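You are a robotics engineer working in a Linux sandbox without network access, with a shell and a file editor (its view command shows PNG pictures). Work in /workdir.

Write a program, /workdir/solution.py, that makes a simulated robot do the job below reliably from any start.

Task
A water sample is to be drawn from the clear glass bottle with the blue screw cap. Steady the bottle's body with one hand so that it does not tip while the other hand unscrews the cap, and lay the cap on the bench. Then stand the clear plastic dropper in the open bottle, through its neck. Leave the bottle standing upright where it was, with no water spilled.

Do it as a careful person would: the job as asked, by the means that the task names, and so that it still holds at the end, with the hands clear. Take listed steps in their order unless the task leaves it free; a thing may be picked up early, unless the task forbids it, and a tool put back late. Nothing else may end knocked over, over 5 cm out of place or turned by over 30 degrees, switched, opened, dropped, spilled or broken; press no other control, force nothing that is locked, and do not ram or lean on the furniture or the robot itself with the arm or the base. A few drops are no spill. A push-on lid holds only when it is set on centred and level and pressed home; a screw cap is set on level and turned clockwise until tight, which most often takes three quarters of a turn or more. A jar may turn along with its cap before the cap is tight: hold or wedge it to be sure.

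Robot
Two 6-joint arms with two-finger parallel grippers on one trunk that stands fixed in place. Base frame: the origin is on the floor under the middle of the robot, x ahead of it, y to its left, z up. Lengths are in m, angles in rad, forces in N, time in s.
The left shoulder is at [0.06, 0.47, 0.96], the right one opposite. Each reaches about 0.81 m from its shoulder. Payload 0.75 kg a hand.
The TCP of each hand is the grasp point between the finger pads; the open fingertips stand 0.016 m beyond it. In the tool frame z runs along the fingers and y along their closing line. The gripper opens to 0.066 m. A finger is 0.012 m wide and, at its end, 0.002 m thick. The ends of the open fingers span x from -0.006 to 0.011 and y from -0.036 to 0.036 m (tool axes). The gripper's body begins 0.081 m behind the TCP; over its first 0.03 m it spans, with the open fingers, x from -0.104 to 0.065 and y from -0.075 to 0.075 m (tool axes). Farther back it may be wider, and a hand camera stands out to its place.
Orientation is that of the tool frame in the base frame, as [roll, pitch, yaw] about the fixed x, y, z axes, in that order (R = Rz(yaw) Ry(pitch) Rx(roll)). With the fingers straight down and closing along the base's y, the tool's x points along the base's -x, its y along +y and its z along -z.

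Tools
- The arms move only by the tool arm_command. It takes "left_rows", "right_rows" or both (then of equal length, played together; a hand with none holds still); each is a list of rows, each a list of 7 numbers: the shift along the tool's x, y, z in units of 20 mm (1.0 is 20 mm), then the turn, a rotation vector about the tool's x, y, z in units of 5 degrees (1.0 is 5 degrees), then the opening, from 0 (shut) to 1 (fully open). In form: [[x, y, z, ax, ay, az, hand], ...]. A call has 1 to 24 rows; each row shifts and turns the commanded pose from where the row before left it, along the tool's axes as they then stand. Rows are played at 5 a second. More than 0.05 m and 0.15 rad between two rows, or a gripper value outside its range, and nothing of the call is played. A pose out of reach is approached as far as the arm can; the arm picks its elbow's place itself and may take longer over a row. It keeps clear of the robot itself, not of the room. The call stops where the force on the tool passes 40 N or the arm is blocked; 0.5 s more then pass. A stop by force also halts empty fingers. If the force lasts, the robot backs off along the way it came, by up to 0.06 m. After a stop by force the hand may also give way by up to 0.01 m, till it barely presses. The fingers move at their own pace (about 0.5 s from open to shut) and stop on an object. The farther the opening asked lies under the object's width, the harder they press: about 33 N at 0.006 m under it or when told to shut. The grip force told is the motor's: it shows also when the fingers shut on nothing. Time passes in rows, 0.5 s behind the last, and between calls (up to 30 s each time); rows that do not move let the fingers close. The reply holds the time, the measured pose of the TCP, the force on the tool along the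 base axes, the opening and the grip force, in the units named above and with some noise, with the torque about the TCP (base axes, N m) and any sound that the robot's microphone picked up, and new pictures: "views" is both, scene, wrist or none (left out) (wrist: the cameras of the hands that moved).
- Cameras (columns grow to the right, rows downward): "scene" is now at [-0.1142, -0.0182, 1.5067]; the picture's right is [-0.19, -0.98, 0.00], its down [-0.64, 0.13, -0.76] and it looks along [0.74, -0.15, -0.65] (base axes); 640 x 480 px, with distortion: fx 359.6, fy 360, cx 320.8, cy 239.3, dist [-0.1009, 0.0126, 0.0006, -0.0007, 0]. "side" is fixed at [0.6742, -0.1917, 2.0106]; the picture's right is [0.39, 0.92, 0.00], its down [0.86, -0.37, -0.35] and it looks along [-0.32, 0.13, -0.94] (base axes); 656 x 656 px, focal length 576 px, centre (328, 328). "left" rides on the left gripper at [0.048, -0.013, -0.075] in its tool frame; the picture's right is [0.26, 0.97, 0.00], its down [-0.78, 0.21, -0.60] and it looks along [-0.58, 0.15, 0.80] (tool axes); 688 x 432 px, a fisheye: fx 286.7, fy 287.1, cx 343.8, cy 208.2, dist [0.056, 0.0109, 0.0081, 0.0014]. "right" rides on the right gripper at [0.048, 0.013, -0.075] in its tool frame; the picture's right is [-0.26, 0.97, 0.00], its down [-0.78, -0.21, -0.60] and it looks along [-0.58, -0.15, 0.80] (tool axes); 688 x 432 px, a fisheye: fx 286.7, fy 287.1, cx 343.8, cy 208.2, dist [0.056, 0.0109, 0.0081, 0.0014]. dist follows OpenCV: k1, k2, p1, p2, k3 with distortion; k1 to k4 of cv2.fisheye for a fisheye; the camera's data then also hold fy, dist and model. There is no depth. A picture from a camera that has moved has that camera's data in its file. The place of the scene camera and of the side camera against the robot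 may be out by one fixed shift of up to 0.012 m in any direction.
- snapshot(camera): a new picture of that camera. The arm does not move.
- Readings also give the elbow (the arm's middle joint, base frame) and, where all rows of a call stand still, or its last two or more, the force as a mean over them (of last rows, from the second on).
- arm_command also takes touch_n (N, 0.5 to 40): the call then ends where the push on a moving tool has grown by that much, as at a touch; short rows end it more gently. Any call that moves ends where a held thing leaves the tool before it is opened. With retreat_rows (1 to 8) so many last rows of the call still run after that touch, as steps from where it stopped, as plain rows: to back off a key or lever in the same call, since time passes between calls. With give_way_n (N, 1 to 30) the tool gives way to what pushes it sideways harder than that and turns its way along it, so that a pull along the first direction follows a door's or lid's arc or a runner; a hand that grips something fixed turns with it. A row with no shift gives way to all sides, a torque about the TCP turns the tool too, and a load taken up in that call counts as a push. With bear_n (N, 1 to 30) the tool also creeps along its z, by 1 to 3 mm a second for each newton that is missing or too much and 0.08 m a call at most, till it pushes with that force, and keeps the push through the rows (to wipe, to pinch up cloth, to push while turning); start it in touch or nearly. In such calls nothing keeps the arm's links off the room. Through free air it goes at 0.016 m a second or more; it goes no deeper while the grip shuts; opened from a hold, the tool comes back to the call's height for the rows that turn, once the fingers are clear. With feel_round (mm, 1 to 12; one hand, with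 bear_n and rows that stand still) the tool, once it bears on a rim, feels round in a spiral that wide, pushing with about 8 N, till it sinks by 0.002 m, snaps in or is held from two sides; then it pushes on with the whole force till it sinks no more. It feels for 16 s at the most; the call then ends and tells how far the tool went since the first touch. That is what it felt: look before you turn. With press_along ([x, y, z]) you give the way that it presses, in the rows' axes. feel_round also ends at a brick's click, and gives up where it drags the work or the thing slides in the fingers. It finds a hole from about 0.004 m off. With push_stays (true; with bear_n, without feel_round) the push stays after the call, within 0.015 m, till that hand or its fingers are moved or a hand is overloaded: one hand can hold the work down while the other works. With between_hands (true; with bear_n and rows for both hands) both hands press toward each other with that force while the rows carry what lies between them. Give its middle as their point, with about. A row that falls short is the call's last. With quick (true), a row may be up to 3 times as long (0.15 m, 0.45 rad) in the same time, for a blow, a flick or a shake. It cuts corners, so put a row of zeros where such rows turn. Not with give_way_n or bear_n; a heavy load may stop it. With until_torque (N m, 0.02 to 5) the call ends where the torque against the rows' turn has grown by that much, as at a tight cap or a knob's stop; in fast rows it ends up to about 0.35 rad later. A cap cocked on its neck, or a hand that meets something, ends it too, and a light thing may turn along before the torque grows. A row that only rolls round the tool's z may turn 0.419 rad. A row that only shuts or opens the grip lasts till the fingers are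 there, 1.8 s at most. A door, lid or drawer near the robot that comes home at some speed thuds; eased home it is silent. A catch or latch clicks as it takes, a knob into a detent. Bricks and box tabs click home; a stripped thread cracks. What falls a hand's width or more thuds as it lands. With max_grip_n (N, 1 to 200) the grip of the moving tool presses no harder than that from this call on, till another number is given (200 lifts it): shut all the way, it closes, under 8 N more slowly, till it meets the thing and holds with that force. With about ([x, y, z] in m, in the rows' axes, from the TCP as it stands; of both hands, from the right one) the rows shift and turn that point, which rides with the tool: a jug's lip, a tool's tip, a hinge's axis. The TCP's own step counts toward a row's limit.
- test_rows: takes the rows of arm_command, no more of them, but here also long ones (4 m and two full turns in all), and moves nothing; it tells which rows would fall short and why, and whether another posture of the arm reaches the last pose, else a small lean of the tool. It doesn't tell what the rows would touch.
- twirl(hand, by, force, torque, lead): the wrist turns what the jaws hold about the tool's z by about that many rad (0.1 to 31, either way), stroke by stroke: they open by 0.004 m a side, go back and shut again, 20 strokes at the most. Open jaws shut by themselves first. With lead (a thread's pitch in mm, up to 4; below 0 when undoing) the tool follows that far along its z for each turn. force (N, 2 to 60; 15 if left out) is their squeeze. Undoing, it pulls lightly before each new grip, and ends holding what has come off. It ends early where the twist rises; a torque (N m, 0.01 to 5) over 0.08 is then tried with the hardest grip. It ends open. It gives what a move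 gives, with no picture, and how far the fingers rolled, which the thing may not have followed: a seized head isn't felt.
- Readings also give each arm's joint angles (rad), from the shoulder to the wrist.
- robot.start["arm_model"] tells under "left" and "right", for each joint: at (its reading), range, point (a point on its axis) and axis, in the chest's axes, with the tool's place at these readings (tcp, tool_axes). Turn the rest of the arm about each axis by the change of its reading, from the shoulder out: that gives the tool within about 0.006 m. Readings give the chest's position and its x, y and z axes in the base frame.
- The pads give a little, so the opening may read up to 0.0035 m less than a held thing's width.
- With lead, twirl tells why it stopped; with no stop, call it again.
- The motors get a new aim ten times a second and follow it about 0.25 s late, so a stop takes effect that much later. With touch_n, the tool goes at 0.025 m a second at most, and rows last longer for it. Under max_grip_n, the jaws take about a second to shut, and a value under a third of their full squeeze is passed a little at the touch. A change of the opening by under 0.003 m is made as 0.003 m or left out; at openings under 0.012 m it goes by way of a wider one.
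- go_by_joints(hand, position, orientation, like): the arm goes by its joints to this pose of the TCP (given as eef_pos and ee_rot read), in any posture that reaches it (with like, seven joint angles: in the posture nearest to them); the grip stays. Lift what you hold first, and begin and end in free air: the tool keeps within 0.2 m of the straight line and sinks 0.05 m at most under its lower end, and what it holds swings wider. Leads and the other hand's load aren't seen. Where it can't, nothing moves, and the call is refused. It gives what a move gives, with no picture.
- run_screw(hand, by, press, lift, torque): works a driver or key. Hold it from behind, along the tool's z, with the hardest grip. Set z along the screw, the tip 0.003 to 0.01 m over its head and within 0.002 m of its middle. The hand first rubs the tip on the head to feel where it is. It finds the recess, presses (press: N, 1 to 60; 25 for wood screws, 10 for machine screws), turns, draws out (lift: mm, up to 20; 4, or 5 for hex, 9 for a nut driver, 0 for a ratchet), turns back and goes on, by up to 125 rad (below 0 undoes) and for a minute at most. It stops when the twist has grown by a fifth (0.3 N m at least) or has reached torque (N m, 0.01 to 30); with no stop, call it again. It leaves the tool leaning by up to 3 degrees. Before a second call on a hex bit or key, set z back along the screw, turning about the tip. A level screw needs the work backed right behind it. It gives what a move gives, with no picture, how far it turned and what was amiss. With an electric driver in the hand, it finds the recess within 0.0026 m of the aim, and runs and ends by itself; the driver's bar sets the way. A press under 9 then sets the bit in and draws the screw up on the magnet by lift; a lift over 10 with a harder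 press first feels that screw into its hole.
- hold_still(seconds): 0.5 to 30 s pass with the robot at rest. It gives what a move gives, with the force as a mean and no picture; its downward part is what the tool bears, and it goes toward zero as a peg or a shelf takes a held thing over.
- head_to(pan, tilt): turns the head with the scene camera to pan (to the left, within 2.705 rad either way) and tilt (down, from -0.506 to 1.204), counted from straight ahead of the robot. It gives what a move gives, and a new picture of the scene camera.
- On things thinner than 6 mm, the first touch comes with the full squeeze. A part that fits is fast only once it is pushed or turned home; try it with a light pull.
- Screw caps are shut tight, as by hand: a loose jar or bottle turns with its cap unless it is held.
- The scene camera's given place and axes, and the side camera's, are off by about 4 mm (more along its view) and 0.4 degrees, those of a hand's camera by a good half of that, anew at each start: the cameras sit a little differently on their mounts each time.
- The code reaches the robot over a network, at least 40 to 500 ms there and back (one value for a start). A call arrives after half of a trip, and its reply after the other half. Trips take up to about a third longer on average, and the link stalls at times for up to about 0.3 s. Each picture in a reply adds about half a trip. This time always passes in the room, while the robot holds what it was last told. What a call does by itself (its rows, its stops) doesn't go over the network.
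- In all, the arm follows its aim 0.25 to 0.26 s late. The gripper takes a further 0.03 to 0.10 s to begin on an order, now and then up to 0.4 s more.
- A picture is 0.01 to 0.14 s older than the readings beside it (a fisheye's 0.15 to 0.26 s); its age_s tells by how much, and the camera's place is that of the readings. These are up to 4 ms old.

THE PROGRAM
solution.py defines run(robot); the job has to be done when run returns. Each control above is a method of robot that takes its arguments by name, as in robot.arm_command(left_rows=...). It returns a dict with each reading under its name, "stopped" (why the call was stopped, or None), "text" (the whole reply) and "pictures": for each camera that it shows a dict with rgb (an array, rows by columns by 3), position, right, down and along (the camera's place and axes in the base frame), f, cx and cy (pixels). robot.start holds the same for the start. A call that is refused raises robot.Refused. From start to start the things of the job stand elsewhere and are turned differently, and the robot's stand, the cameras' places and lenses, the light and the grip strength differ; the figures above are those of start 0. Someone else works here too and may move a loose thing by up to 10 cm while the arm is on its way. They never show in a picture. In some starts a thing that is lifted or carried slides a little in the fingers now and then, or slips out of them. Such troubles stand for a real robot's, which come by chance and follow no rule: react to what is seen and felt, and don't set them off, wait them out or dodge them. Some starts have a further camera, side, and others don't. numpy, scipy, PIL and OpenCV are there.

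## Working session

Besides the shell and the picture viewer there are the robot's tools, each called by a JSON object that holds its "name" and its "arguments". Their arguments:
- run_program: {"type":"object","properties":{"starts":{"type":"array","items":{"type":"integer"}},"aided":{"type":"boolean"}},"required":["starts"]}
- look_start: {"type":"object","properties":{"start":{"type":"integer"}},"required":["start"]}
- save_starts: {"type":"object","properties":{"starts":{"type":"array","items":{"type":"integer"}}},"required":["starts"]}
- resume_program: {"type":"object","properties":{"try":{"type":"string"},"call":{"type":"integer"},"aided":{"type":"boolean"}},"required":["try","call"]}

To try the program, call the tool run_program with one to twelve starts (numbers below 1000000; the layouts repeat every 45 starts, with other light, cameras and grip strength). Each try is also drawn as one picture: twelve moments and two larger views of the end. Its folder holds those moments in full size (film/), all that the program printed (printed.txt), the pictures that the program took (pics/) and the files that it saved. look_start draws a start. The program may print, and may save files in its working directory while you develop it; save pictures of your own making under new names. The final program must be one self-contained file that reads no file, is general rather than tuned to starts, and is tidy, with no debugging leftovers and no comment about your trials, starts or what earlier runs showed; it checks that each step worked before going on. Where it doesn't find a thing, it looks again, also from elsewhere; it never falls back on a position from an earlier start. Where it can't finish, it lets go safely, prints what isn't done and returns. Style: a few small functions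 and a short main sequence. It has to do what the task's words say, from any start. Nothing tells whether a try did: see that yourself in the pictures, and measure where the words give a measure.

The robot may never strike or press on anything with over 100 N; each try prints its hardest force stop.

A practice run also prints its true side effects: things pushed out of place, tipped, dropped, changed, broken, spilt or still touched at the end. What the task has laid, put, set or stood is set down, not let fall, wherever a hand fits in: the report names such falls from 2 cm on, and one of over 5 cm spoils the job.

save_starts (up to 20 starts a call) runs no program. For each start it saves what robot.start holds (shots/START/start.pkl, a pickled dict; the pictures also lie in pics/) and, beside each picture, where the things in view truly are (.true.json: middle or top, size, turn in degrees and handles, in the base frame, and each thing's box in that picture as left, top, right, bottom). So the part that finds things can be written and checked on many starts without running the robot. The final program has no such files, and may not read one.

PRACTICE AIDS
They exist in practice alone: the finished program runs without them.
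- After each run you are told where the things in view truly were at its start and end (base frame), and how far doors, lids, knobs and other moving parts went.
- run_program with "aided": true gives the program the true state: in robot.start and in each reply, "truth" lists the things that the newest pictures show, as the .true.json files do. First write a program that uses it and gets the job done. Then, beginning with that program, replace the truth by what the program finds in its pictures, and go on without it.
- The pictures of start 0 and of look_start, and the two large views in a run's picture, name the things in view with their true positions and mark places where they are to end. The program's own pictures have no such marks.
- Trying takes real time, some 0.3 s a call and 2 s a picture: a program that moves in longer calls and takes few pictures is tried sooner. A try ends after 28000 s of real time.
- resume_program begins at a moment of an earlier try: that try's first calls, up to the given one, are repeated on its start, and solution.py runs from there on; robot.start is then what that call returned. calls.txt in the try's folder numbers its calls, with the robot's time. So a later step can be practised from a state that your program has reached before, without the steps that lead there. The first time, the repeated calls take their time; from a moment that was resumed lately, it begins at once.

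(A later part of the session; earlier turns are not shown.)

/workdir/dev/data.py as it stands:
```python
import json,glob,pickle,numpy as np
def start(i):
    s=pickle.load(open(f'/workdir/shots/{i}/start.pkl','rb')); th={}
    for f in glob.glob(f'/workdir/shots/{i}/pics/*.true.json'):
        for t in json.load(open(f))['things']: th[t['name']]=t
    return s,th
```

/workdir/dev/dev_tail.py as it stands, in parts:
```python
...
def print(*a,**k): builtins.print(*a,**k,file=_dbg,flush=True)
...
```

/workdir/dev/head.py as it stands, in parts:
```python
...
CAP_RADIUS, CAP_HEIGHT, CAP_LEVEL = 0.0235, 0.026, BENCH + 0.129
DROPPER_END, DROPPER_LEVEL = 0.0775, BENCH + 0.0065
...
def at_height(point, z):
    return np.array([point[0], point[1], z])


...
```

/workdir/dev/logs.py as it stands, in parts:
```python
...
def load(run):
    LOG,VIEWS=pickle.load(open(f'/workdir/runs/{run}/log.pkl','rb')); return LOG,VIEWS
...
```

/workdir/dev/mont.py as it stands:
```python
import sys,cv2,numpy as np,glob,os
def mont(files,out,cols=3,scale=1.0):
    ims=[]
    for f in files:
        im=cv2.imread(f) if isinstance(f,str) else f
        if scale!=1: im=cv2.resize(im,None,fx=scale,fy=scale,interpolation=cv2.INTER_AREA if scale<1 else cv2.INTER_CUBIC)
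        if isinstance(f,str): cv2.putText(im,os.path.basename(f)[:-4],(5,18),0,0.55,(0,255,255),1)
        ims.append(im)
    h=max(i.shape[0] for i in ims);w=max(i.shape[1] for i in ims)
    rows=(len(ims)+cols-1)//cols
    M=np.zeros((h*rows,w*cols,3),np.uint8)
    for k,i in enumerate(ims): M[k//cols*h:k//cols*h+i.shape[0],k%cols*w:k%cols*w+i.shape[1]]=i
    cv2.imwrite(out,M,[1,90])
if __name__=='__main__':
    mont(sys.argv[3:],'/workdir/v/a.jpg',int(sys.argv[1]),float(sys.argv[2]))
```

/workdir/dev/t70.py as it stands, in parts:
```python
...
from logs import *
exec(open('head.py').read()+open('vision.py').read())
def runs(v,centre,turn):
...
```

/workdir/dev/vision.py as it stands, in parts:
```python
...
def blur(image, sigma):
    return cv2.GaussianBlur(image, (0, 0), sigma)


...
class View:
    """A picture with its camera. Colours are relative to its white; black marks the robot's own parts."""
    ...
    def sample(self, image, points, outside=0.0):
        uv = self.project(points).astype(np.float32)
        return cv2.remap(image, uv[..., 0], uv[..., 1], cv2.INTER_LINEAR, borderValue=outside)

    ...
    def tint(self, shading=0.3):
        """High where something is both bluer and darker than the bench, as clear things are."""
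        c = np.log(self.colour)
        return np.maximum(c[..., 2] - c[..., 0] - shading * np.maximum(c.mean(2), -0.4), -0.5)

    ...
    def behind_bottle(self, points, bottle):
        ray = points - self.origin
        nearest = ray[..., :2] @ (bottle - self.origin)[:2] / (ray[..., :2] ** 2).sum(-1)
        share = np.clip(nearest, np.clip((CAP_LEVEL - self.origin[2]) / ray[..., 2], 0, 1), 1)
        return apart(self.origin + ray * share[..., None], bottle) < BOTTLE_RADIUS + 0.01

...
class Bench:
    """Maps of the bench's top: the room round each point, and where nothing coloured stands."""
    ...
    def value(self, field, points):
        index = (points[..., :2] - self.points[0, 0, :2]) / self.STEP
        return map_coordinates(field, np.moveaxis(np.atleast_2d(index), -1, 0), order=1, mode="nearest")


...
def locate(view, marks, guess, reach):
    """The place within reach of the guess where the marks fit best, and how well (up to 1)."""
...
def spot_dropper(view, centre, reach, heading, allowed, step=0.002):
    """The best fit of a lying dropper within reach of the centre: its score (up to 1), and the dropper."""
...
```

```bash
cd /workdir/dev; cat > u1.py <<'EOF'
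import sys,json,glob,os
exec(open('head.py').read()+open('vision.py').read())
np.set_printoptions(precision=3,suppress=True,linewidth=200)
def pic(path):
    p=json.load(open(path[:-4]+'.json')); p['rgb']=cv2.imread(path)[:,:,::-1].copy(); return p
if __name__=='__main__':
    d='/workdir/runs/022_start111/pics/'
    v0=View(pic(d+'001_scene.png')); B=at_height(locate(v0,capped_marks,np.array([0.5,0,CAP_LEVEL]),[0.26,0.38])[0],CAP_LEVEL); bench=Bench(v0,B)
    print(B)
    for f in sorted(glob.glob(d+'*scene.png')):
        v=View(pic(f))
        ok=lambda p:bench.value(bench.bare,p)&~v.behind_bottle(p,B)
        s,(c,h)=spot_dropper(v,np.array([0.45,0,DROPPER_LEVEL]),[0.2,0.36],None,ok)
        s2,(c2,h2)=spot_dropper(v,np.array([0.422,-0.1,DROPPER_LEVEL]),0.03,None,ok)
        print(os.path.basename(f),'%.2f'%s,c,round(np.degrees(h)),'| true %.2f'%s2,c2,round(np.degrees(h2)))
    v=View(pic(d+'002_scene.png'))
    top=(v.sample(v.colour,bench.points)*200).clip(0,255).astype(np.uint8)[:,:,::-1]
    m=np.repeat((bench.bare*255).astype(np.uint8)[:,:,None],3,2)
    t=(v.sample(v.tint(),bench.points)*800+128).clip(0,255).astype(np.uint8)
    out=np.vstack([x[::-1,::-1] for x in (top,m,np.repeat(t[:,:,None],3,2))])
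    cv2.imwrite('/workdir/v/a.png',cv2.resize(out,None,fx=2.5,fy=2.5,interpolation=cv2.INTER_CUBIC))
EOF
python u1.py; cd ../runs/022_start111/pics; python ../../../dev/mont.py 3 0.7 177_left.png 182_left.png 203_left.png 206_left.png 211_left.png 213_left.png 234_left.png 238_left.png 260_left.png
```

```text
[ 0.604 -0.133  1.039]
000_scene.png 0.50 [0.648 0.26  0.916] 180 | true 0.46 [ 0.432 -0.11   0.916] 270
001_scene.png 0.46 [ 0.434 -0.11   0.916] 270 | true 0.46 [ 0.434 -0.11   0.916] 270
002_scene.png 0.52 [0.61  0.26  0.916] 0 | true 0.45 [ 0.434 -0.11   0.916] 270
129_scene.png 0.51 [0.646 0.26  0.916] 180 | true 0.48 [ 0.44  -0.094  0.916] 261
173_scene.png 0.50 [ 0.436 -0.096  0.916] 261 | true 0.50 [ 0.436 -0.096  0.916] 261
174_scene.png 0.49 [ 0.436 -0.096  0.916] 261 | true 0.49 [ 0.436 -0.096  0.916] 261
175_scene.png 0.52 [0.648 0.26  0.916] 180 | true 0.50 [ 0.436 -0.096  0.916] 261
200_scene.png 0.49 [ 0.436 -0.096  0.916] 261 | true 0.49 [ 0.436 -0.096  0.916] 261
201_scene.png 0.52 [0.626 0.256 0.916] 0 | true 0.50 [ 0.436 -0.094  0.916] 261
231_scene.png 0.57 [0.646 0.254 0.916] 0 | true 0.49 [ 0.436 -0.094  0.916] 261
232_scene.png 0.53 [0.612 0.254 0.916] 0 | true 0.49 [ 0.436 -0.094  0.916] 261
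257_scene.png 0.50 [ 0.436 -0.098  0.916] 261 | true 0.50 [ 0.436 -0.098  0.916] 261
258_scene.png 0.49 [ 0.436 -0.096  0.916] 261 | true 0.49 [ 0.436 -0.096  0.916] 261
271_scene.png 0.51 [ 0.436 -0.096  0.916] 261 | true 0.51 [ 0.436 -0.096  0.916] 261
272_scene.png 0.49 [ 0.436 -0.094  0.916] 261 | true 0.49 [ 0.436 -0.094  0.916] 261
288_scene.png 0.49 [ 0.436 -0.096  0.916] 261 | true 0.49 [ 0.436 -0.096  0.916] 261
289_scene.png 0.49 [ 0.436 -0.096  0.916] 261 | true 0.49 [ 0.436 -0.096  0.916] 261
315_scene.png 0.50 [ 0.436 -0.096  0.916] 261 | true 0.50 [ 0.436 -0.096  0.916] 261
316_scene.png 0.50 [ 0.436 -0.096  0.916] 261 | true 0.50 [ 0.436 -0.096  0.916] 261
330_scene.png 0.48 [ 0.436 -0.094  0.916] 261 | true 0.48 [ 0.436 -0.094  0.916] 261
331_scene.png 0.49 [ 0.436 -0.094  0.916] 261 | true 0.49 [ 0.436 -0.094  0.916] 261
343_scene.png 0.49 [ 0.436 -0.096  0.916] 261 | true 0.49 [ 0.436 -0.096  0.916] 261
```

View /workdir/v/a.jpg

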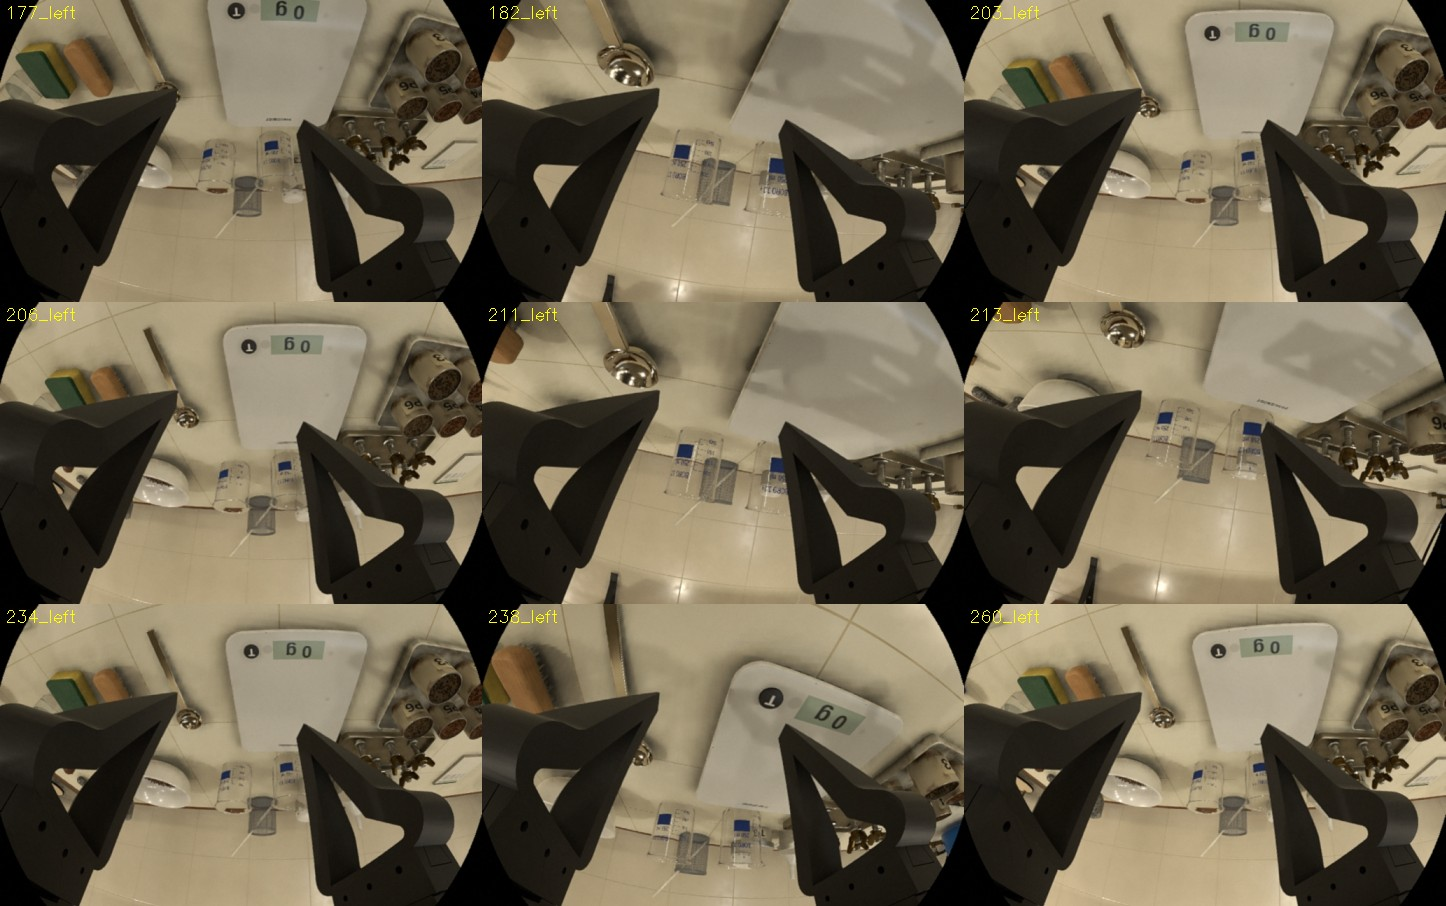

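View /workdir/v/a.png

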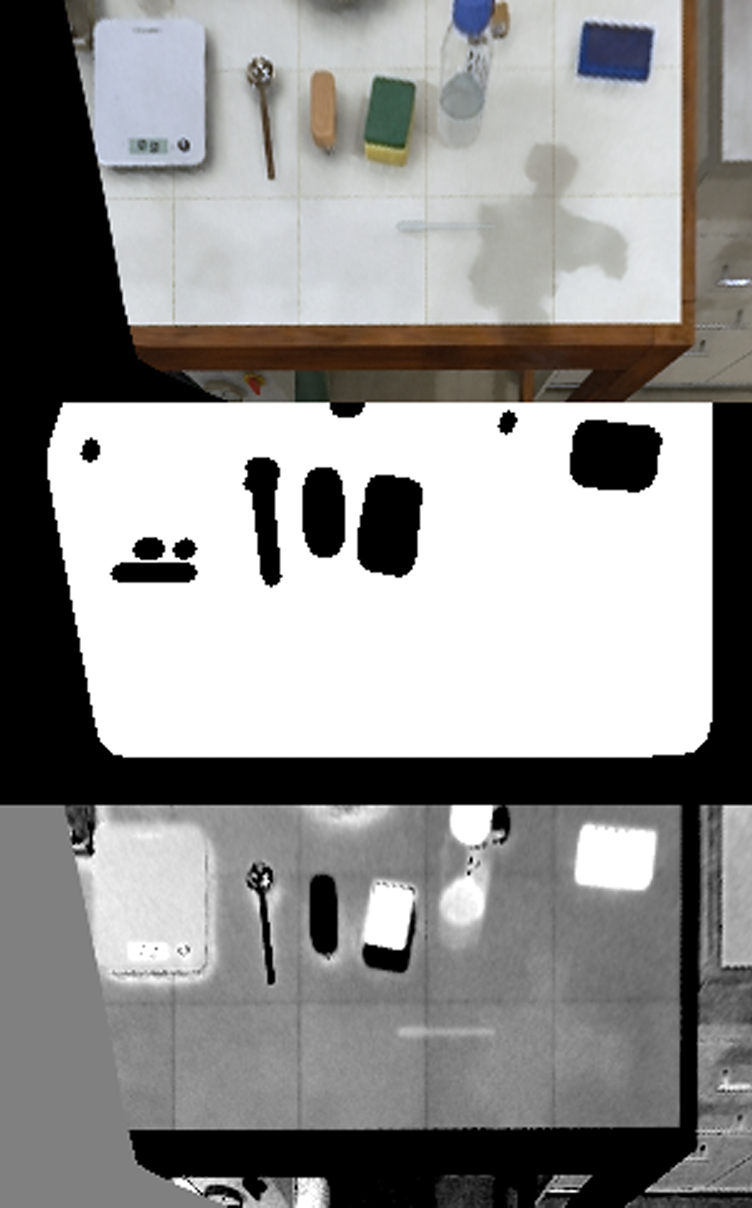

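```bash
cd /workdir/runs/022_start115; ls pics/*.png | sed 's/pics\///' | tr '\n' ' '; cat printed.txt | head -3
```

```text
000_left.png 000_right.png 000_scene.png 000_side.png 001_scene.png 002_scene.png 005_left.png 009_left.png 011_left.png 040_scene.png 043_left.png 047_left.png 050_left.png 088_right.png 093_right.png 168_scene.png 169_scene.png 170_scene.png 172_left.png 177_left.png 208_scene.png 210_right.png 214_right.png 234_right.png 237_right.png 240_right.png 244_right.png 279_right.png 285_right.png 287_right.png 289_right.png 293_scene.png 294_scene.png 295_scene.png 296_scene.png 298_right.png 301_right.png 304_right.png 308_right.png 311_right.png 314_right.png 318_scene.png 319_scene.png 320_scene.png 321_scene.png 322_scene.png 324_right.png 326_right.png 330_scene.png 331_scene.png 332_scene.png 333_scene.png 334_scene.png 336_right.png 339_right.png 342_right.png 346_right.png 350_right.png 367_scene.png 368_scene.png 369_scene.png 370_scene.png 371_scene.png 373_right.png 376_right.png 379_right.png 383_right.png 386_right.png 388_scene.png 389_scene.png 390_scene.png 391_scene.png 392_scene.png 393_scene.png 394_scene.png 395_scene.png 396_scene.png 398_right.png 401_right.png 404_right.png 407_right.png 412_right.png 414_right.png 418_scene.png 419_scene.png 420_scene.png 421_scene.png 422_scene.png 424_right.png 426_right.png 430_right.png 432_right.png 436_scene.png Trouble: the bottle slid in the fingers.
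Trouble: the dropper is not seen in the bottle.
Trouble: the dropper is not where it was seen.
```

View /workdir/runs/022_start115/film.png

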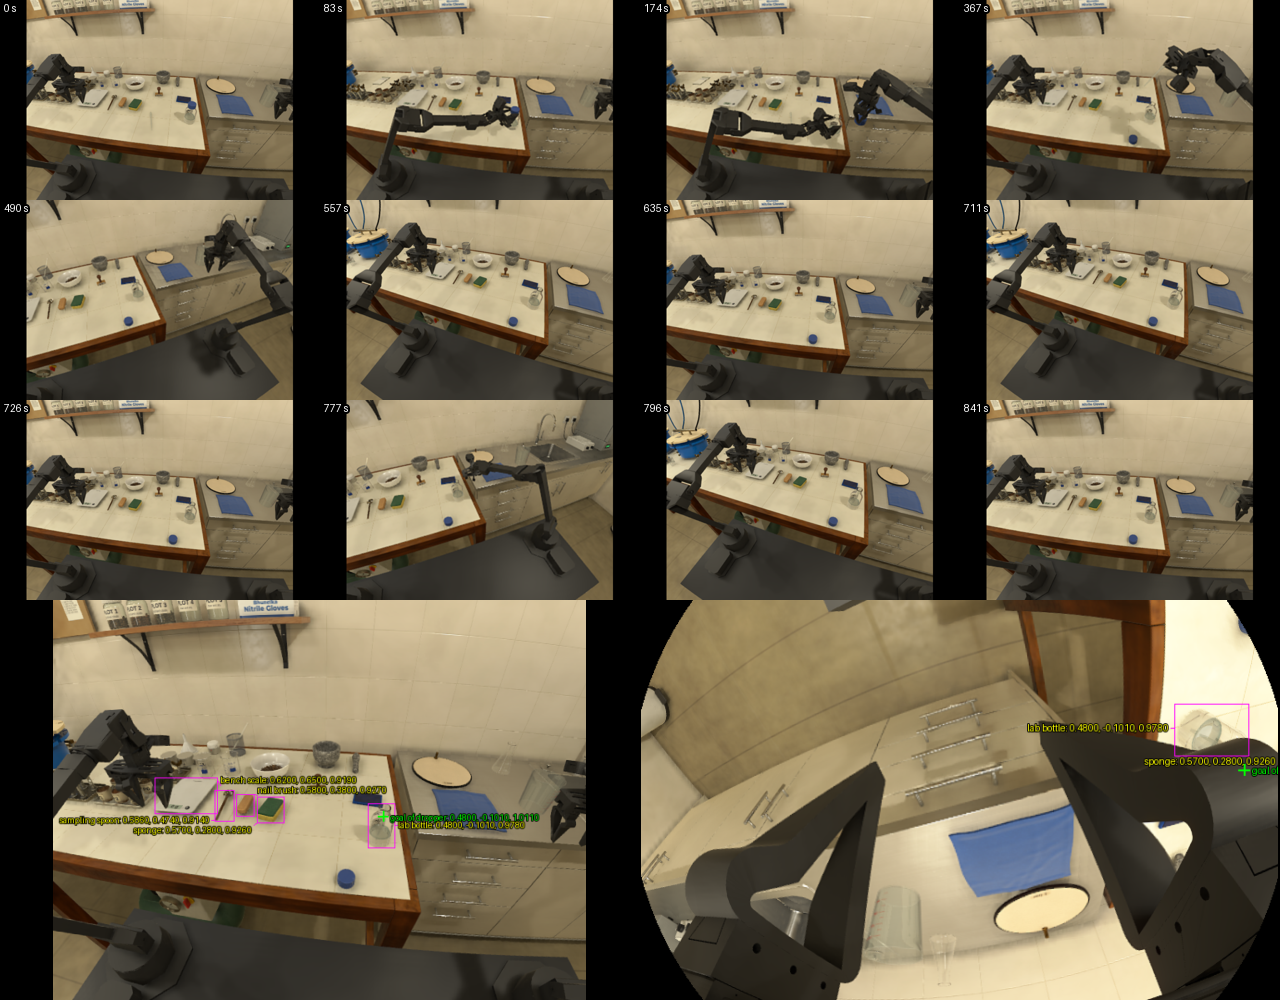

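```bash
cd /workdir/runs/022_start115/pics; python ../../../dev/mont.py 2 1.0 279_right.png 285_right.png 287_right.png 289_right.png
```

```text
(no output)
```

View /workdir/v/a.jpg

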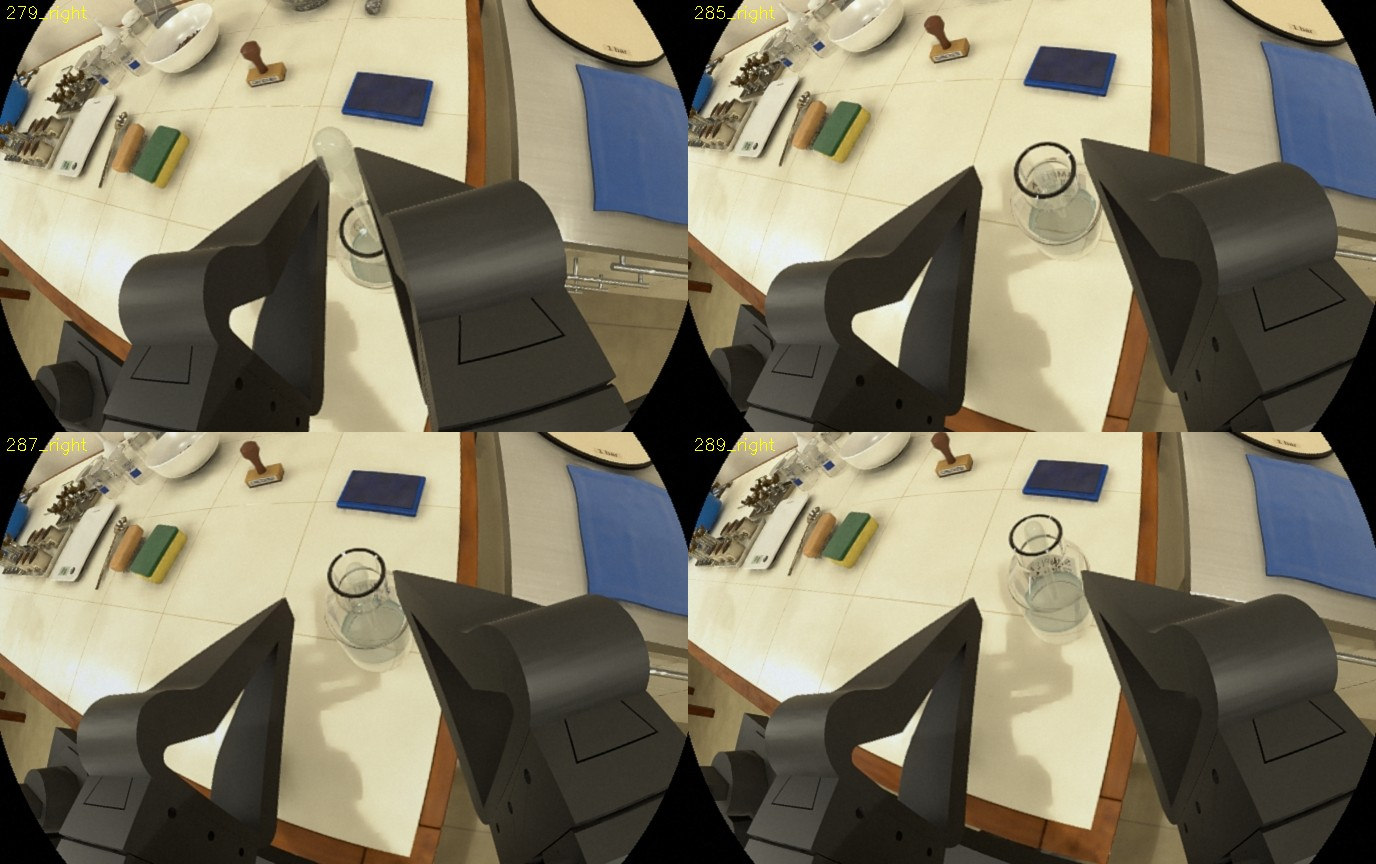

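```bash
cd /workdir/dev; ls ../shots | wc -l; ls ../shots | sort -n | tr '\n' ' '; cat logs.py; ls ../runs | sed 's/_start.*//' | uniq -c | tr '\n' ' '; cat ../shots/21/pics/000_scene.true.json | head -c 1500
```

```text
50
0 1 2 3 4 5 6 7 8 9 10 11 12 13 14 15 16 17 18 19 20 21 22 23 24 25 26 27 28 29 30 31 32 33 34 35 36 37 38 39 40 41 42 43 44 45 46 47 90 91 import pickle,glob,re,numpy as np
def load(run):
    LOG,VIEWS=pickle.load(open(f'/workdir/runs/{run}/log.pkl','rb')); return LOG,VIEWS
def view(w,View):
    v=View(w['pic'])
    if 'origin' in w: v.origin,v.axes=w['origin'].copy(),w['axes'].copy()
    return v
      1 004       2 005       1 006       2 007       3 008       6 009       3 010      12 011       1 012      12 013      12 014      12 015      12 016      12 017      12 018      10 019      12 020      12 021       6 022 {"time_s": 0.0, "things": [{"name": "lab bottle", "centre": [0.582, -0.127, 0.978], "size": [0.07, 0.07, 0.136], "yaw": 38.0, "tilt": 0, "foot_top_z": [0.91, 1.046], "box": [301, 225, 330, 270]}, {"name": "dropper", "centre": [0.421, -0.106, 0.917], "size": [0.155, 0.013, 0.014], "yaw": -89.0, "tilt": 0, "foot_top_z": [0.91, 0.924], "box": [283, 303, 351, 314]}, {"name": "soil core", "centre": [0.562, 0.542, 0.939], "size": [0.053, 0.053, 0.05], "yaw": -91.0, "tilt": 0, "foot_top_z": [0.914, 0.964], "box": [22, 273, 55, 304]}, {"name": "bench scale tare button", "centre": [0.534, 0.295, 0.929], "handles": [[0.534, 0.295, 0.931]], "moves": "slides", "axis": [0.0, 0.0, -1.0], "now": -0.0, "shut_open": [0.0, 0.002], "box": [135, 286, 144, 292]}, {"name": "soil core", "centre": [0.562, 0.62, 0.939], "size": [0.053, 0.053, 0.05], "yaw": -98.0, "tilt": 0, "foot_top_z": [0.914, 0.964], "box": [-10, 276, 24, 308]}, {"name": "soil core", "centre":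 [0.638, 0.542, 0.939], "size": [0.053, 0.053, 0.05], "yaw": -70.0, "tilt": 0, "foot_top_z": [0.914, 0.964], "box": [36, 253, 66, 282]}, {"name": "soil core", "centre": [0.562, 0.698, 0.939], "size": [0.053, 0.053, 0.05], "yaw": -105.0, "tilt": 0, "foot_top_z": [0.914, 0.964], "box": [-16, 283, -6, 308]}, {"name": "core tray", "centre": [0.6, 0.62, 0.918], "size": [0.25, 0.16, 0.016], "yaw": -90.0, "tilt": 0, "foot_top_z": [0.91, 0.926], "box": [-17, 259, 79, 318]}, {"name": "bench scale", "centre": [0.62, 0.35, 0.919], "size": [0.17, 0.22, 0
```

{"name": "save_starts", "arguments": {"starts": [111,200,201,202,203,204,205,206,207,208,209,210,211,212,213,214,215,216,217,218]}}

```text
shots/111: start.pkl, pics/000_scene.true.json, pics/000_right.true.json, pics/000_left.true.json, pics/000_side.true.json
shots/200: start.pkl, pics/000_scene.true.json, pics/000_right.true.json, pics/000_left.true.json, pics/000_side.true.json
shots/201: start.pkl, pics/000_scene.true.json, pics/000_right.true.json, pics/000_left.true.json, pics/000_side.true.json
shots/202: start.pkl, pics/000_scene.true.json, pics/000_right.true.json, pics/000_left.true.json, pics/000_side.true.json
shots/203: start.pkl, pics/000_scene.true.json, pics/000_right.true.json, pics/000_left.true.json, pics/000_side.true.json
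shots/204: start.pkl, pics/000_scene.true.json, pics/000_right.true.json, pics/000_left.true.json, pics/000_side.true.json
shots/205: start.pkl, pics/000_scene.true.json, pics/000_right.true.json, pics/000_left.true.json, pics/000_side.true.json
shots/206: start.pkl, pics/000_scene.true.json, pics/000_right.true.json, pics/000_left.true.json, pics/000_side.true.json
shots/207: start.pkl, pics/000_scene.true.json, pics/000_right.true.json, pics/000_left.true.json, pics/000_side.true.json
shots/208: start.pkl, pics/000_scene.true.json, pics/000_right.true.json, pics/000_left.true.json, pics/000_side.true.json
shots/209: start.pkl, pics/000_scene.true.json, pics/000_right.true.json, pics/000_left.true.json, pics/000_side.true.json
shots/210: start.pkl, pics/000_scene.true.json, pics/000_right.true.json, pics/000_left.true.json, pics/000_side.true.json
shots/211: start.pkl, pics/000_scene.true.json, pics/000_right.true.json, pics/000_left.true.json, pics/000_side.true.json
shots/212: start.pkl, pics/000_scene.true.json, pics/000_right.true.json, pics/000_left.true.json, pics/000_side.true.json
shots/213: start.pkl, pics/000_scene.true.json, pics/000_right.true.json, pics/000_left.true.json, pics/000_side.true.json
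shots/214: start.pkl, pics/000_scene.true.json, pics/000_right.true.json, pics/000_left.true.json, pics/000_side.true.json
shots/215: start.pkl, pics/000_scene.true.json, pics/000_right.true.json, pics/000_left.true.json, pics/000_side.true.json
shots/216: start.pkl, pics/000_scene.true.json, pics/000_right.true.json, pics/000_left.true.json, pics/000_side.true.json
shots/217: start.pkl, pics/000_scene.true.json, pics/000_right.true.json, pics/000_left.true.json, pics/000_side.true.json
shots/218: start.pkl, pics/000_scene.true.json, pics/000_right.true.json, pics/000_left.true.json, pics/000_side.true.json
```

```bash
cd /workdir/dev; cat > u2.py <<'EOF'
from data import *
for i in range(45):
    s,th=start(i); sc=th.get('bench scale'); print(i, sc and sc['centre'][:2], th['lab bottle']['centre'][:2], th['dropper']['centre'][:2], sorted(set(th)-{'lab bottle','dropper','cap','bench scale','bench scale tare button','soil core','core tray','sponge','nail brush','sampling spoon'}))
EOF
python u2.py
```

```text
0 [0.62, 0.55] [0.563, -0.11] [0.458, -0.015] []
1 [0.62, 0.55] [0.506, 0.038] [0.416, -0.122] []
2 [0.62, 0.45] [0.569, -0.119] [0.499, -0.015] []
3 [0.62, 0.5] [0.442, -0.071] [0.324, -0.253] []
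4 [0.62, 0.65] [0.474, 0.109] [0.415, 0.014] []
5 [0.62, 0.55] [0.581, -0.107] [0.428, 0.096] []
6 [0.62, 0.6] [0.494, -0.036] [0.373, -0.026] []
7 [0.62, 0.45] [0.403, 0.007] [0.295, -0.122] []
8 [0.67, 0.55] [0.521, 0.074] [0.376, 0.081] []
9 [0.62, 0.55] [0.578, -0.128] [0.413, -0.124] []
10 [0.67, 0.55] [0.451, -0.039] [0.447, -0.224] []
11 [0.67, 0.4] [0.587, -0.114] [0.358, 0.05] []
12 [0.62, 0.5] [0.484, -0.215] [0.317, -0.165] []
13 [0.62, 0.65] [0.51, 0.031] [0.346, 0.079] []
14 [0.62, 0.6] [0.43, -0.117] [0.281, 0.016] []
15 [0.62, 0.55] [0.432, -0.058] [0.33, 0.051] []
16 None [0.563, -0.066] [0.431, 0.083] []
17 [0.67, 0.55] [0.543, -0.145] [0.483, -0.027] []
18 None [0.635, 0.044] [0.315, 0.034] []
19 [0.62, 0.55] [0.507, -0.082] [0.368, 0.075] []
20 [0.62, 0.65] [0.57, 0.13] [0.471, -0.015] []
21 [0.62, 0.35] [0.582, -0.127] [0.421, -0.106] []
22 [0.62, 0.65] [0.56, 0.094] [0.351, 0.085] []
23 [0.62, 0.55] [0.4, 0.017] [0.373, -0.118] []
24 [0.62, 0.55] [0.512, 0.07] [0.302, -0.035] []
25 [0.62, 0.65] [0.475, -0.1] [0.442, 0.141] []
26 [0.62, 0.45] [0.606, -0.13] [0.409, -0.001] []
27 [0.62, 0.65] [0.56, 0.157] [0.398, 0.174] []
28 [0.62, 0.35] [0.634, -0.215] [0.395, -0.042] []
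29 [0.62, 0.55] [0.433, -0.206] [0.465, -0.047] []
30 [0.62, 0.45] [0.504, -0.019] [0.352, 0.007] []
31 None [0.586, -0.1] [0.359, 0.072] []
32 [0.67, 0.5] [0.582, -0.066] [0.409, -0.034] []
33 [0.62, 0.5] [0.45, 0.081] [0.292, -0.006] []
34 [0.62, 0.45] [0.575, -0.163] [0.357, -0.111] []
35 [0.62, 0.55] [0.497, -0.065] [0.359, -0.119] []
36 None [0.647, 0.224] [0.412, 0.057] []
37 [0.62, 0.45] [0.484, -0.036] [0.361, -0.137] []
38 [0.62, 0.65] [0.636, 0.154] [0.482, 0.01] []
39 None [0.59, 0.116] [0.458, 0.042] []
40 [0.62, 0.55] [0.526, -0.109] [0.443, 0.061] []
41 [0.62, 0.45] [0.598, -0.116] [0.336, 0.046] []
42 [0.62, 0.45] [0.511, -0.028] [0.38, -0.169] []
43 [0.62, 0.5] [0.56, -0.074] [0.357, 0.02] []
44 [0.62, 0.6] [0.568, 0.113] [0.455, 0.151] []
```

{"name": "save_starts", "arguments": {"starts": [4521,4566,4611,4656,4701,4746,4791,4528,4573,4618,4663,4708,4753,4798,4511,4556,4601,4502,4507,4526]}}

```text
shots/4521: start.pkl, pics/000_scene.true.json, pics/000_right.true.json, pics/000_left.true.json, pics/000_side.true.json
shots/4566: start.pkl, pics/000_scene.true.json, pics/000_right.true.json, pics/000_left.true.json, pics/000_side.true.json
shots/4611: start.pkl, pics/000_scene.true.json, pics/000_right.true.json, pics/000_left.true.json, pics/000_side.true.json
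shots/4656: start.pkl, pics/000_scene.true.json, pics/000_right.true.json, pics/000_left.true.json, pics/000_side.true.json
shots/4701: start.pkl, pics/000_scene.true.json, pics/000_right.true.json, pics/000_left.true.json, pics/000_side.true.json
shots/4746: start.pkl, pics/000_scene.true.json, pics/000_right.true.json, pics/000_left.true.json, pics/000_side.true.json
shots/4791: start.pkl, pics/000_scene.true.json, pics/000_right.true.json, pics/000_left.true.json, pics/000_side.true.json
shots/4528: start.pkl, pics/000_scene.true.json, pics/000_right.true.json, pics/000_left.true.json, pics/000_side.true.json
shots/4573: start.pkl, pics/000_scene.true.json, pics/000_right.true.json, pics/000_left.true.json, pics/000_side.true.json
shots/4618: start.pkl, pics/000_scene.true.json, pics/000_right.true.json, pics/000_left.true.json, pics/000_side.true.json
shots/4663: start.pkl, pics/000_scene.true.json, pics/000_right.true.json, pics/000_left.true.json, pics/000_side.true.json
shots/4708: start.pkl, pics/000_scene.true.json, pics/000_right.true.json, pics/000_left.true.json, pics/000_side.true.json
shots/4753: start.pkl, pics/000_scene.true.json, pics/000_right.true.json, pics/000_left.true.json, pics/000_side.true.json
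shots/4798: start.pkl, pics/000_scene.true.json, pics/000_right.true.json, pics/000_left.true.json, pics/000_side.true.json
shots/4511: start.pkl, pics/000_scene.true.json, pics/000_right.true.json, pics/000_left.true.json, pics/000_side.true.json
shots/4556: start.pkl, pics/000_scene.true.json, pics/000_right.true.json, pics/000_left.true.json, pics/000_side.true.json
shots/4601: start.pkl, pics/000_scene.true.json, pics/000_right.true.json, pics/000_left.true.json, pics/000_side.true.json
shots/4502: start.pkl, pics/000_scene.true.json, pics/000_right.true.json, pics/000_left.true.json, pics/000_side.true.json
shots/4507: start.pkl, pics/000_scene.true.json, pics/000_right.true.json, pics/000_left.true.json, pics/000_side.true.json
shots/4526: start.pkl, pics/000_scene.true.json, pics/000_right.true.json, pics/000_left.true.json, pics/000_side.true.json
```

```bash
cd /workdir/dev; cat > u3.py <<'EOF'
from u1 import *
from data import start
import pickle
S=sorted(int(d) for d in os.listdir('../shots'))
rows=[];ims=[]
for i in S:
    s,th=start(i); v=View(s['pictures']['scene']); B=at_height(th['lab bottle']['centre'],CAP_LEVEL); b=Bench(v,B)
    c=v.sample(np.log(blur(v.colour,0.8)),b.points,-9); hue=c[...,2]-c[...,0]
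    hue=cv2.medianBlur(hue,5)
    sc=th.get('bench scale')
    front=(b.room>0.02)&(b.points[...,0]<0.47)&(np.abs(b.points[...,1])<0.4)&~v.behind_bottle(b.points,B)
    txt='%5d bench %s'%(i,np.percentile(hue[front],[1,50,99,100]))
    if sc:
        m=(np.abs(b.points[...,:2]-sc['centre'][:2])<[0.06,0.06]).all(2)&(c.mean(2)>-0.6)
        if m.sum()>100: txt+=' scale %s %s'%(sc['centre'][1],np.percentile(hue[m],[10,50,90]))
    print(txt)
EOF
python u3.py
```

```text
    0 bench [-0.074  0.012  0.024  0.028] scale 0.55 [0.09  0.099 0.104]
    1 bench [-0.054  0.017  0.031  0.033] scale 0.55 [0.101 0.108 0.113]
    2 bench [-0.045  0.021  0.037  0.04 ] scale 0.45 [0.112 0.117 0.12 ]
    3 bench [-0.074  0.015  0.031  0.035] scale 0.5 [0.101 0.107 0.111]
    4 bench [0.001 0.021 0.045 0.048]
    5 bench [-0.07   0.013  0.03   0.034] scale 0.55 [0.094 0.106 0.112]
    6 bench [0.002 0.021 0.037 0.041] scale 0.6 [0.103 0.111 0.116]
    7 bench [-0.032  0.036  0.059  0.064] scale 0.45 [0.133 0.137 0.141]
    8 bench [-0.04   0.011  0.036  0.042] scale 0.55 [0.103 0.11  0.119]
    9 bench [-0.049  0.028  0.046  0.05 ] scale 0.55 [0.08  0.112 0.119]
   10 bench [-0.05   0.026  0.045  0.048] scale 0.55 [0.107 0.115 0.12 ]
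   11 bench [-0.07   0.01   0.027  0.03 ] scale 0.4 [0.101 0.106 0.11 ]
   12 bench [-0.054  0.015  0.037  0.047] scale 0.5 [0.098 0.104 0.107]
   13 bench [-0.013  0.004  0.03   0.032]
   14 bench [-0.016  0.021  0.037  0.04 ] scale 0.6 [0.105 0.112 0.118]
   15 bench [-0.061  0.017  0.034  0.038] scale 0.55 [0.098 0.11  0.116]
   16 bench [-0.008  0.014  0.025  0.028]
   17 bench [-0.072  0.013  0.024  0.028] scale 0.55 [0.085 0.094 0.102]
   18 bench [0.012 0.033 0.05  0.052]
   19 bench [-0.068  0.007  0.032  0.036] scale 0.55 [0.102 0.108 0.111]
   20 bench [-0.001  0.021  0.038  0.041]
   21 bench [-0.052  0.003  0.025  0.036] scale 0.35 [0.093 0.098 0.101]
   22 bench [-0.01   0.004  0.033  0.038]
   23 bench [-0.048  0.023  0.036  0.044] scale 0.55 [0.1   0.11  0.116]
   24 bench [-0.062  0.005  0.023  0.028] scale 0.55 [0.093 0.1   0.106]
   25 bench [-0.013  0.008  0.025  0.029]
   26 bench [-0.047  0.013  0.033  0.035] scale 0.45 [0.103 0.107 0.111]
   27 bench [-0.009  0.008  0.034  0.038]
   28 bench [-0.038  0.019  0.035  0.038] scale 0.35 [0.113 0.119 0.122]
   29 bench [-0.067  0.009  0.025  0.027] scale 0.55 [0.088 0.094 0.099]
   30 bench [-0.043  0.019  0.04   0.042] scale 0.45 [0.104 0.111 0.116]
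   31 bench [-0.002  0.022  0.036  0.038]
   32 bench [-0.042  0.024  0.039  0.044] scale 0.5 [0.11  0.115 0.119]
   33 bench [-0.068  0.011  0.029  0.033] scale 0.5 [0.098 0.105 0.108]
   34 bench [-0.068  0.011  0.031  0.038] scale 0.45 [0.097 0.101 0.105]
   35 bench [-0.055  0.025  0.039  0.051] scale 0.55 [0.113 0.118 0.125]
   36 bench [0.013 0.03  0.042 0.049]
   37 bench [-0.047  0.008  0.028  0.032] scale 0.45 [0.098 0.102 0.109]
   38 bench [-0.011  0.006  0.025  0.028]
   39 bench [0.007 0.013 0.035 0.04 ]
   40 bench [-0.072  0.005  0.014  0.017] scale 0.55 [0.079 0.09  0.093]
   41 bench [-0.059  0.011  0.03   0.04 ] scale 0.45 [0.098 0.102 0.105]
   42 bench [-0.052  0.022  0.04   0.045] scale 0.45 [0.105 0.112 0.117]
   43 bench [-0.075  0.012  0.025  0.03 ] scale 0.5 [0.099 0.102 0.106]
   44 bench [0.004 0.021 0.035 0.038] scale 0.6 [0.096 0.112 0.119]
   45 bench [-0.044  0.029  0.05   0.055] scale 0.55 [0.115 0.123 0.128]
   46 bench [-0.056  0.017  0.032  0.036] scale 0.55 [0.102 0.111 0.115]
   47 bench [-0.041  0.021  0.042  0.046] scale 0.45 [0.113 0.119 0.123]
   90 bench [-0.055  0.015  0.032  0.036] scale 0.55 [0.092 0.101 0.106]
   91 bench [-0.045  0.02   0.034  0.04 ] scale 0.55 [0.106 0.112 0.117]
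  111 bench [-0.043  0.023  0.042  0.045] scale 0.35 [0.115 0.12  0.128]
  200 bench [0.009 0.028 0.041 0.049]
  201 bench [-0.046  0.022  0.035  0.042] scale 0.35 [0.112 0.116 0.118]
  202 bench [-0.004  0.015  0.03   0.032]
  203 bench [-0.051  0.021  0.04   0.048] scale 0.55 [0.104 0.114 0.119]
  204 bench [-0.042  0.025  0.036  0.047] scale 0.55 [0.098 0.107 0.112]
  205 bench [0.005 0.026 0.039 0.045]
  206 bench [-0.052  0.019  0.04   0.043] scale 0.45 [0.102 0.108 0.114]
  207 bench [-0.     0.023  0.035  0.038]
  208 bench [-0.063  0.01   0.023  0.025] scale 0.35 [0.102 0.106 0.109]
  209 bench [-0.047  0.03   0.045  0.047] scale 0.55 [0.106 0.117 0.124]
  210 bench [-0.06   0.005  0.029  0.031] scale 0.45 [0.092 0.097 0.101]
  211 bench [0.004 0.022 0.038 0.041]
  212 bench [-0.083  0.003  0.021  0.024] scale 0.5 [0.088 0.095 0.1  ]
  213 bench [-0.087  0.007  0.028  0.033] scale 0.5 [0.088 0.095 0.101]
  214 bench [-0.07   0.012  0.029  0.033] scale 0.45 [0.097 0.103 0.107]
  215 bench [-0.067  0.019  0.035  0.041] scale 0.55 [0.099 0.111 0.116]
  216 bench [0.003 0.019 0.037 0.05 ]
  217 bench [-0.042  0.022  0.041  0.043] scale 0.45 [0.107 0.111 0.115]
  218 bench [-0.002  0.014  0.032  0.034]
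 4502 bench [-0.056  0.014  0.034  0.038] scale 0.45 [0.106 0.11  0.116]
 4507 bench [-0.044  0.023  0.044  0.046] scale 0.45 [0.117 0.12  0.125]
 4511 bench [-0.038  0.035  0.056  0.059] scale 0.4 [0.128 0.132 0.135]
 4521 bench [-0.049  0.016  0.032  0.047] scale 0.35 [0.106 0.111 0.114]
 4526 bench [-0.046  0.018  0.036  0.039] scale 0.45 [0.109 0.113 0.117]
 4528 bench [-0.025  0.015  0.035  0.038] scale 0.35 [0.113 0.117 0.121]
 4556 bench [-0.064  0.016  0.032  0.034] scale 0.4 [0.107 0.113 0.118]
 4566 bench [-0.043  0.02   0.034  0.035] scale 0.35 [0.109 0.113 0.117]
 4573 bench [-0.052  0.016  0.027  0.032] scale 0.35 [0.11  0.113 0.116]
 4601 bench [-0.066  0.013  0.029  0.032] scale 0.4 [0.101 0.107 0.115]
 4611 bench [-0.055  0.01   0.024  0.033] scale 0.35 [0.097 0.104 0.108]
 4618 bench [-0.057  0.018  0.03   0.033] scale 0.35 [0.107 0.11  0.113]
 4656 bench [-0.062  0.016  0.029  0.036] scale 0.35 [0.107 0.11  0.114]
 4663 bench [-0.06   0.011  0.024  0.028] scale 0.35 [0.099 0.104 0.109]
 4701 bench [-0.045  0.01   0.028  0.034] scale 0.35 [0.096 0.1   0.106]
 4708 bench [-0.043  0.009  0.025  0.031] scale 0.35 [0.1   0.103 0.106]
 4746 bench [-0.062  0.015  0.029  0.038] scale 0.35 [0.106 0.11  0.114]
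 4753 bench [-0.033  0.037  0.054  0.058] scale 0.35 [0.126 0.135 0.141]
 4791 bench [-0.058  0.006  0.02   0.028] scale 0.35 [0.092 0.096 0.1  ]
 4798 bench [-0.063  0.004  0.02   0.025] scale 0.35 [0.099 0.102 0.105]
```

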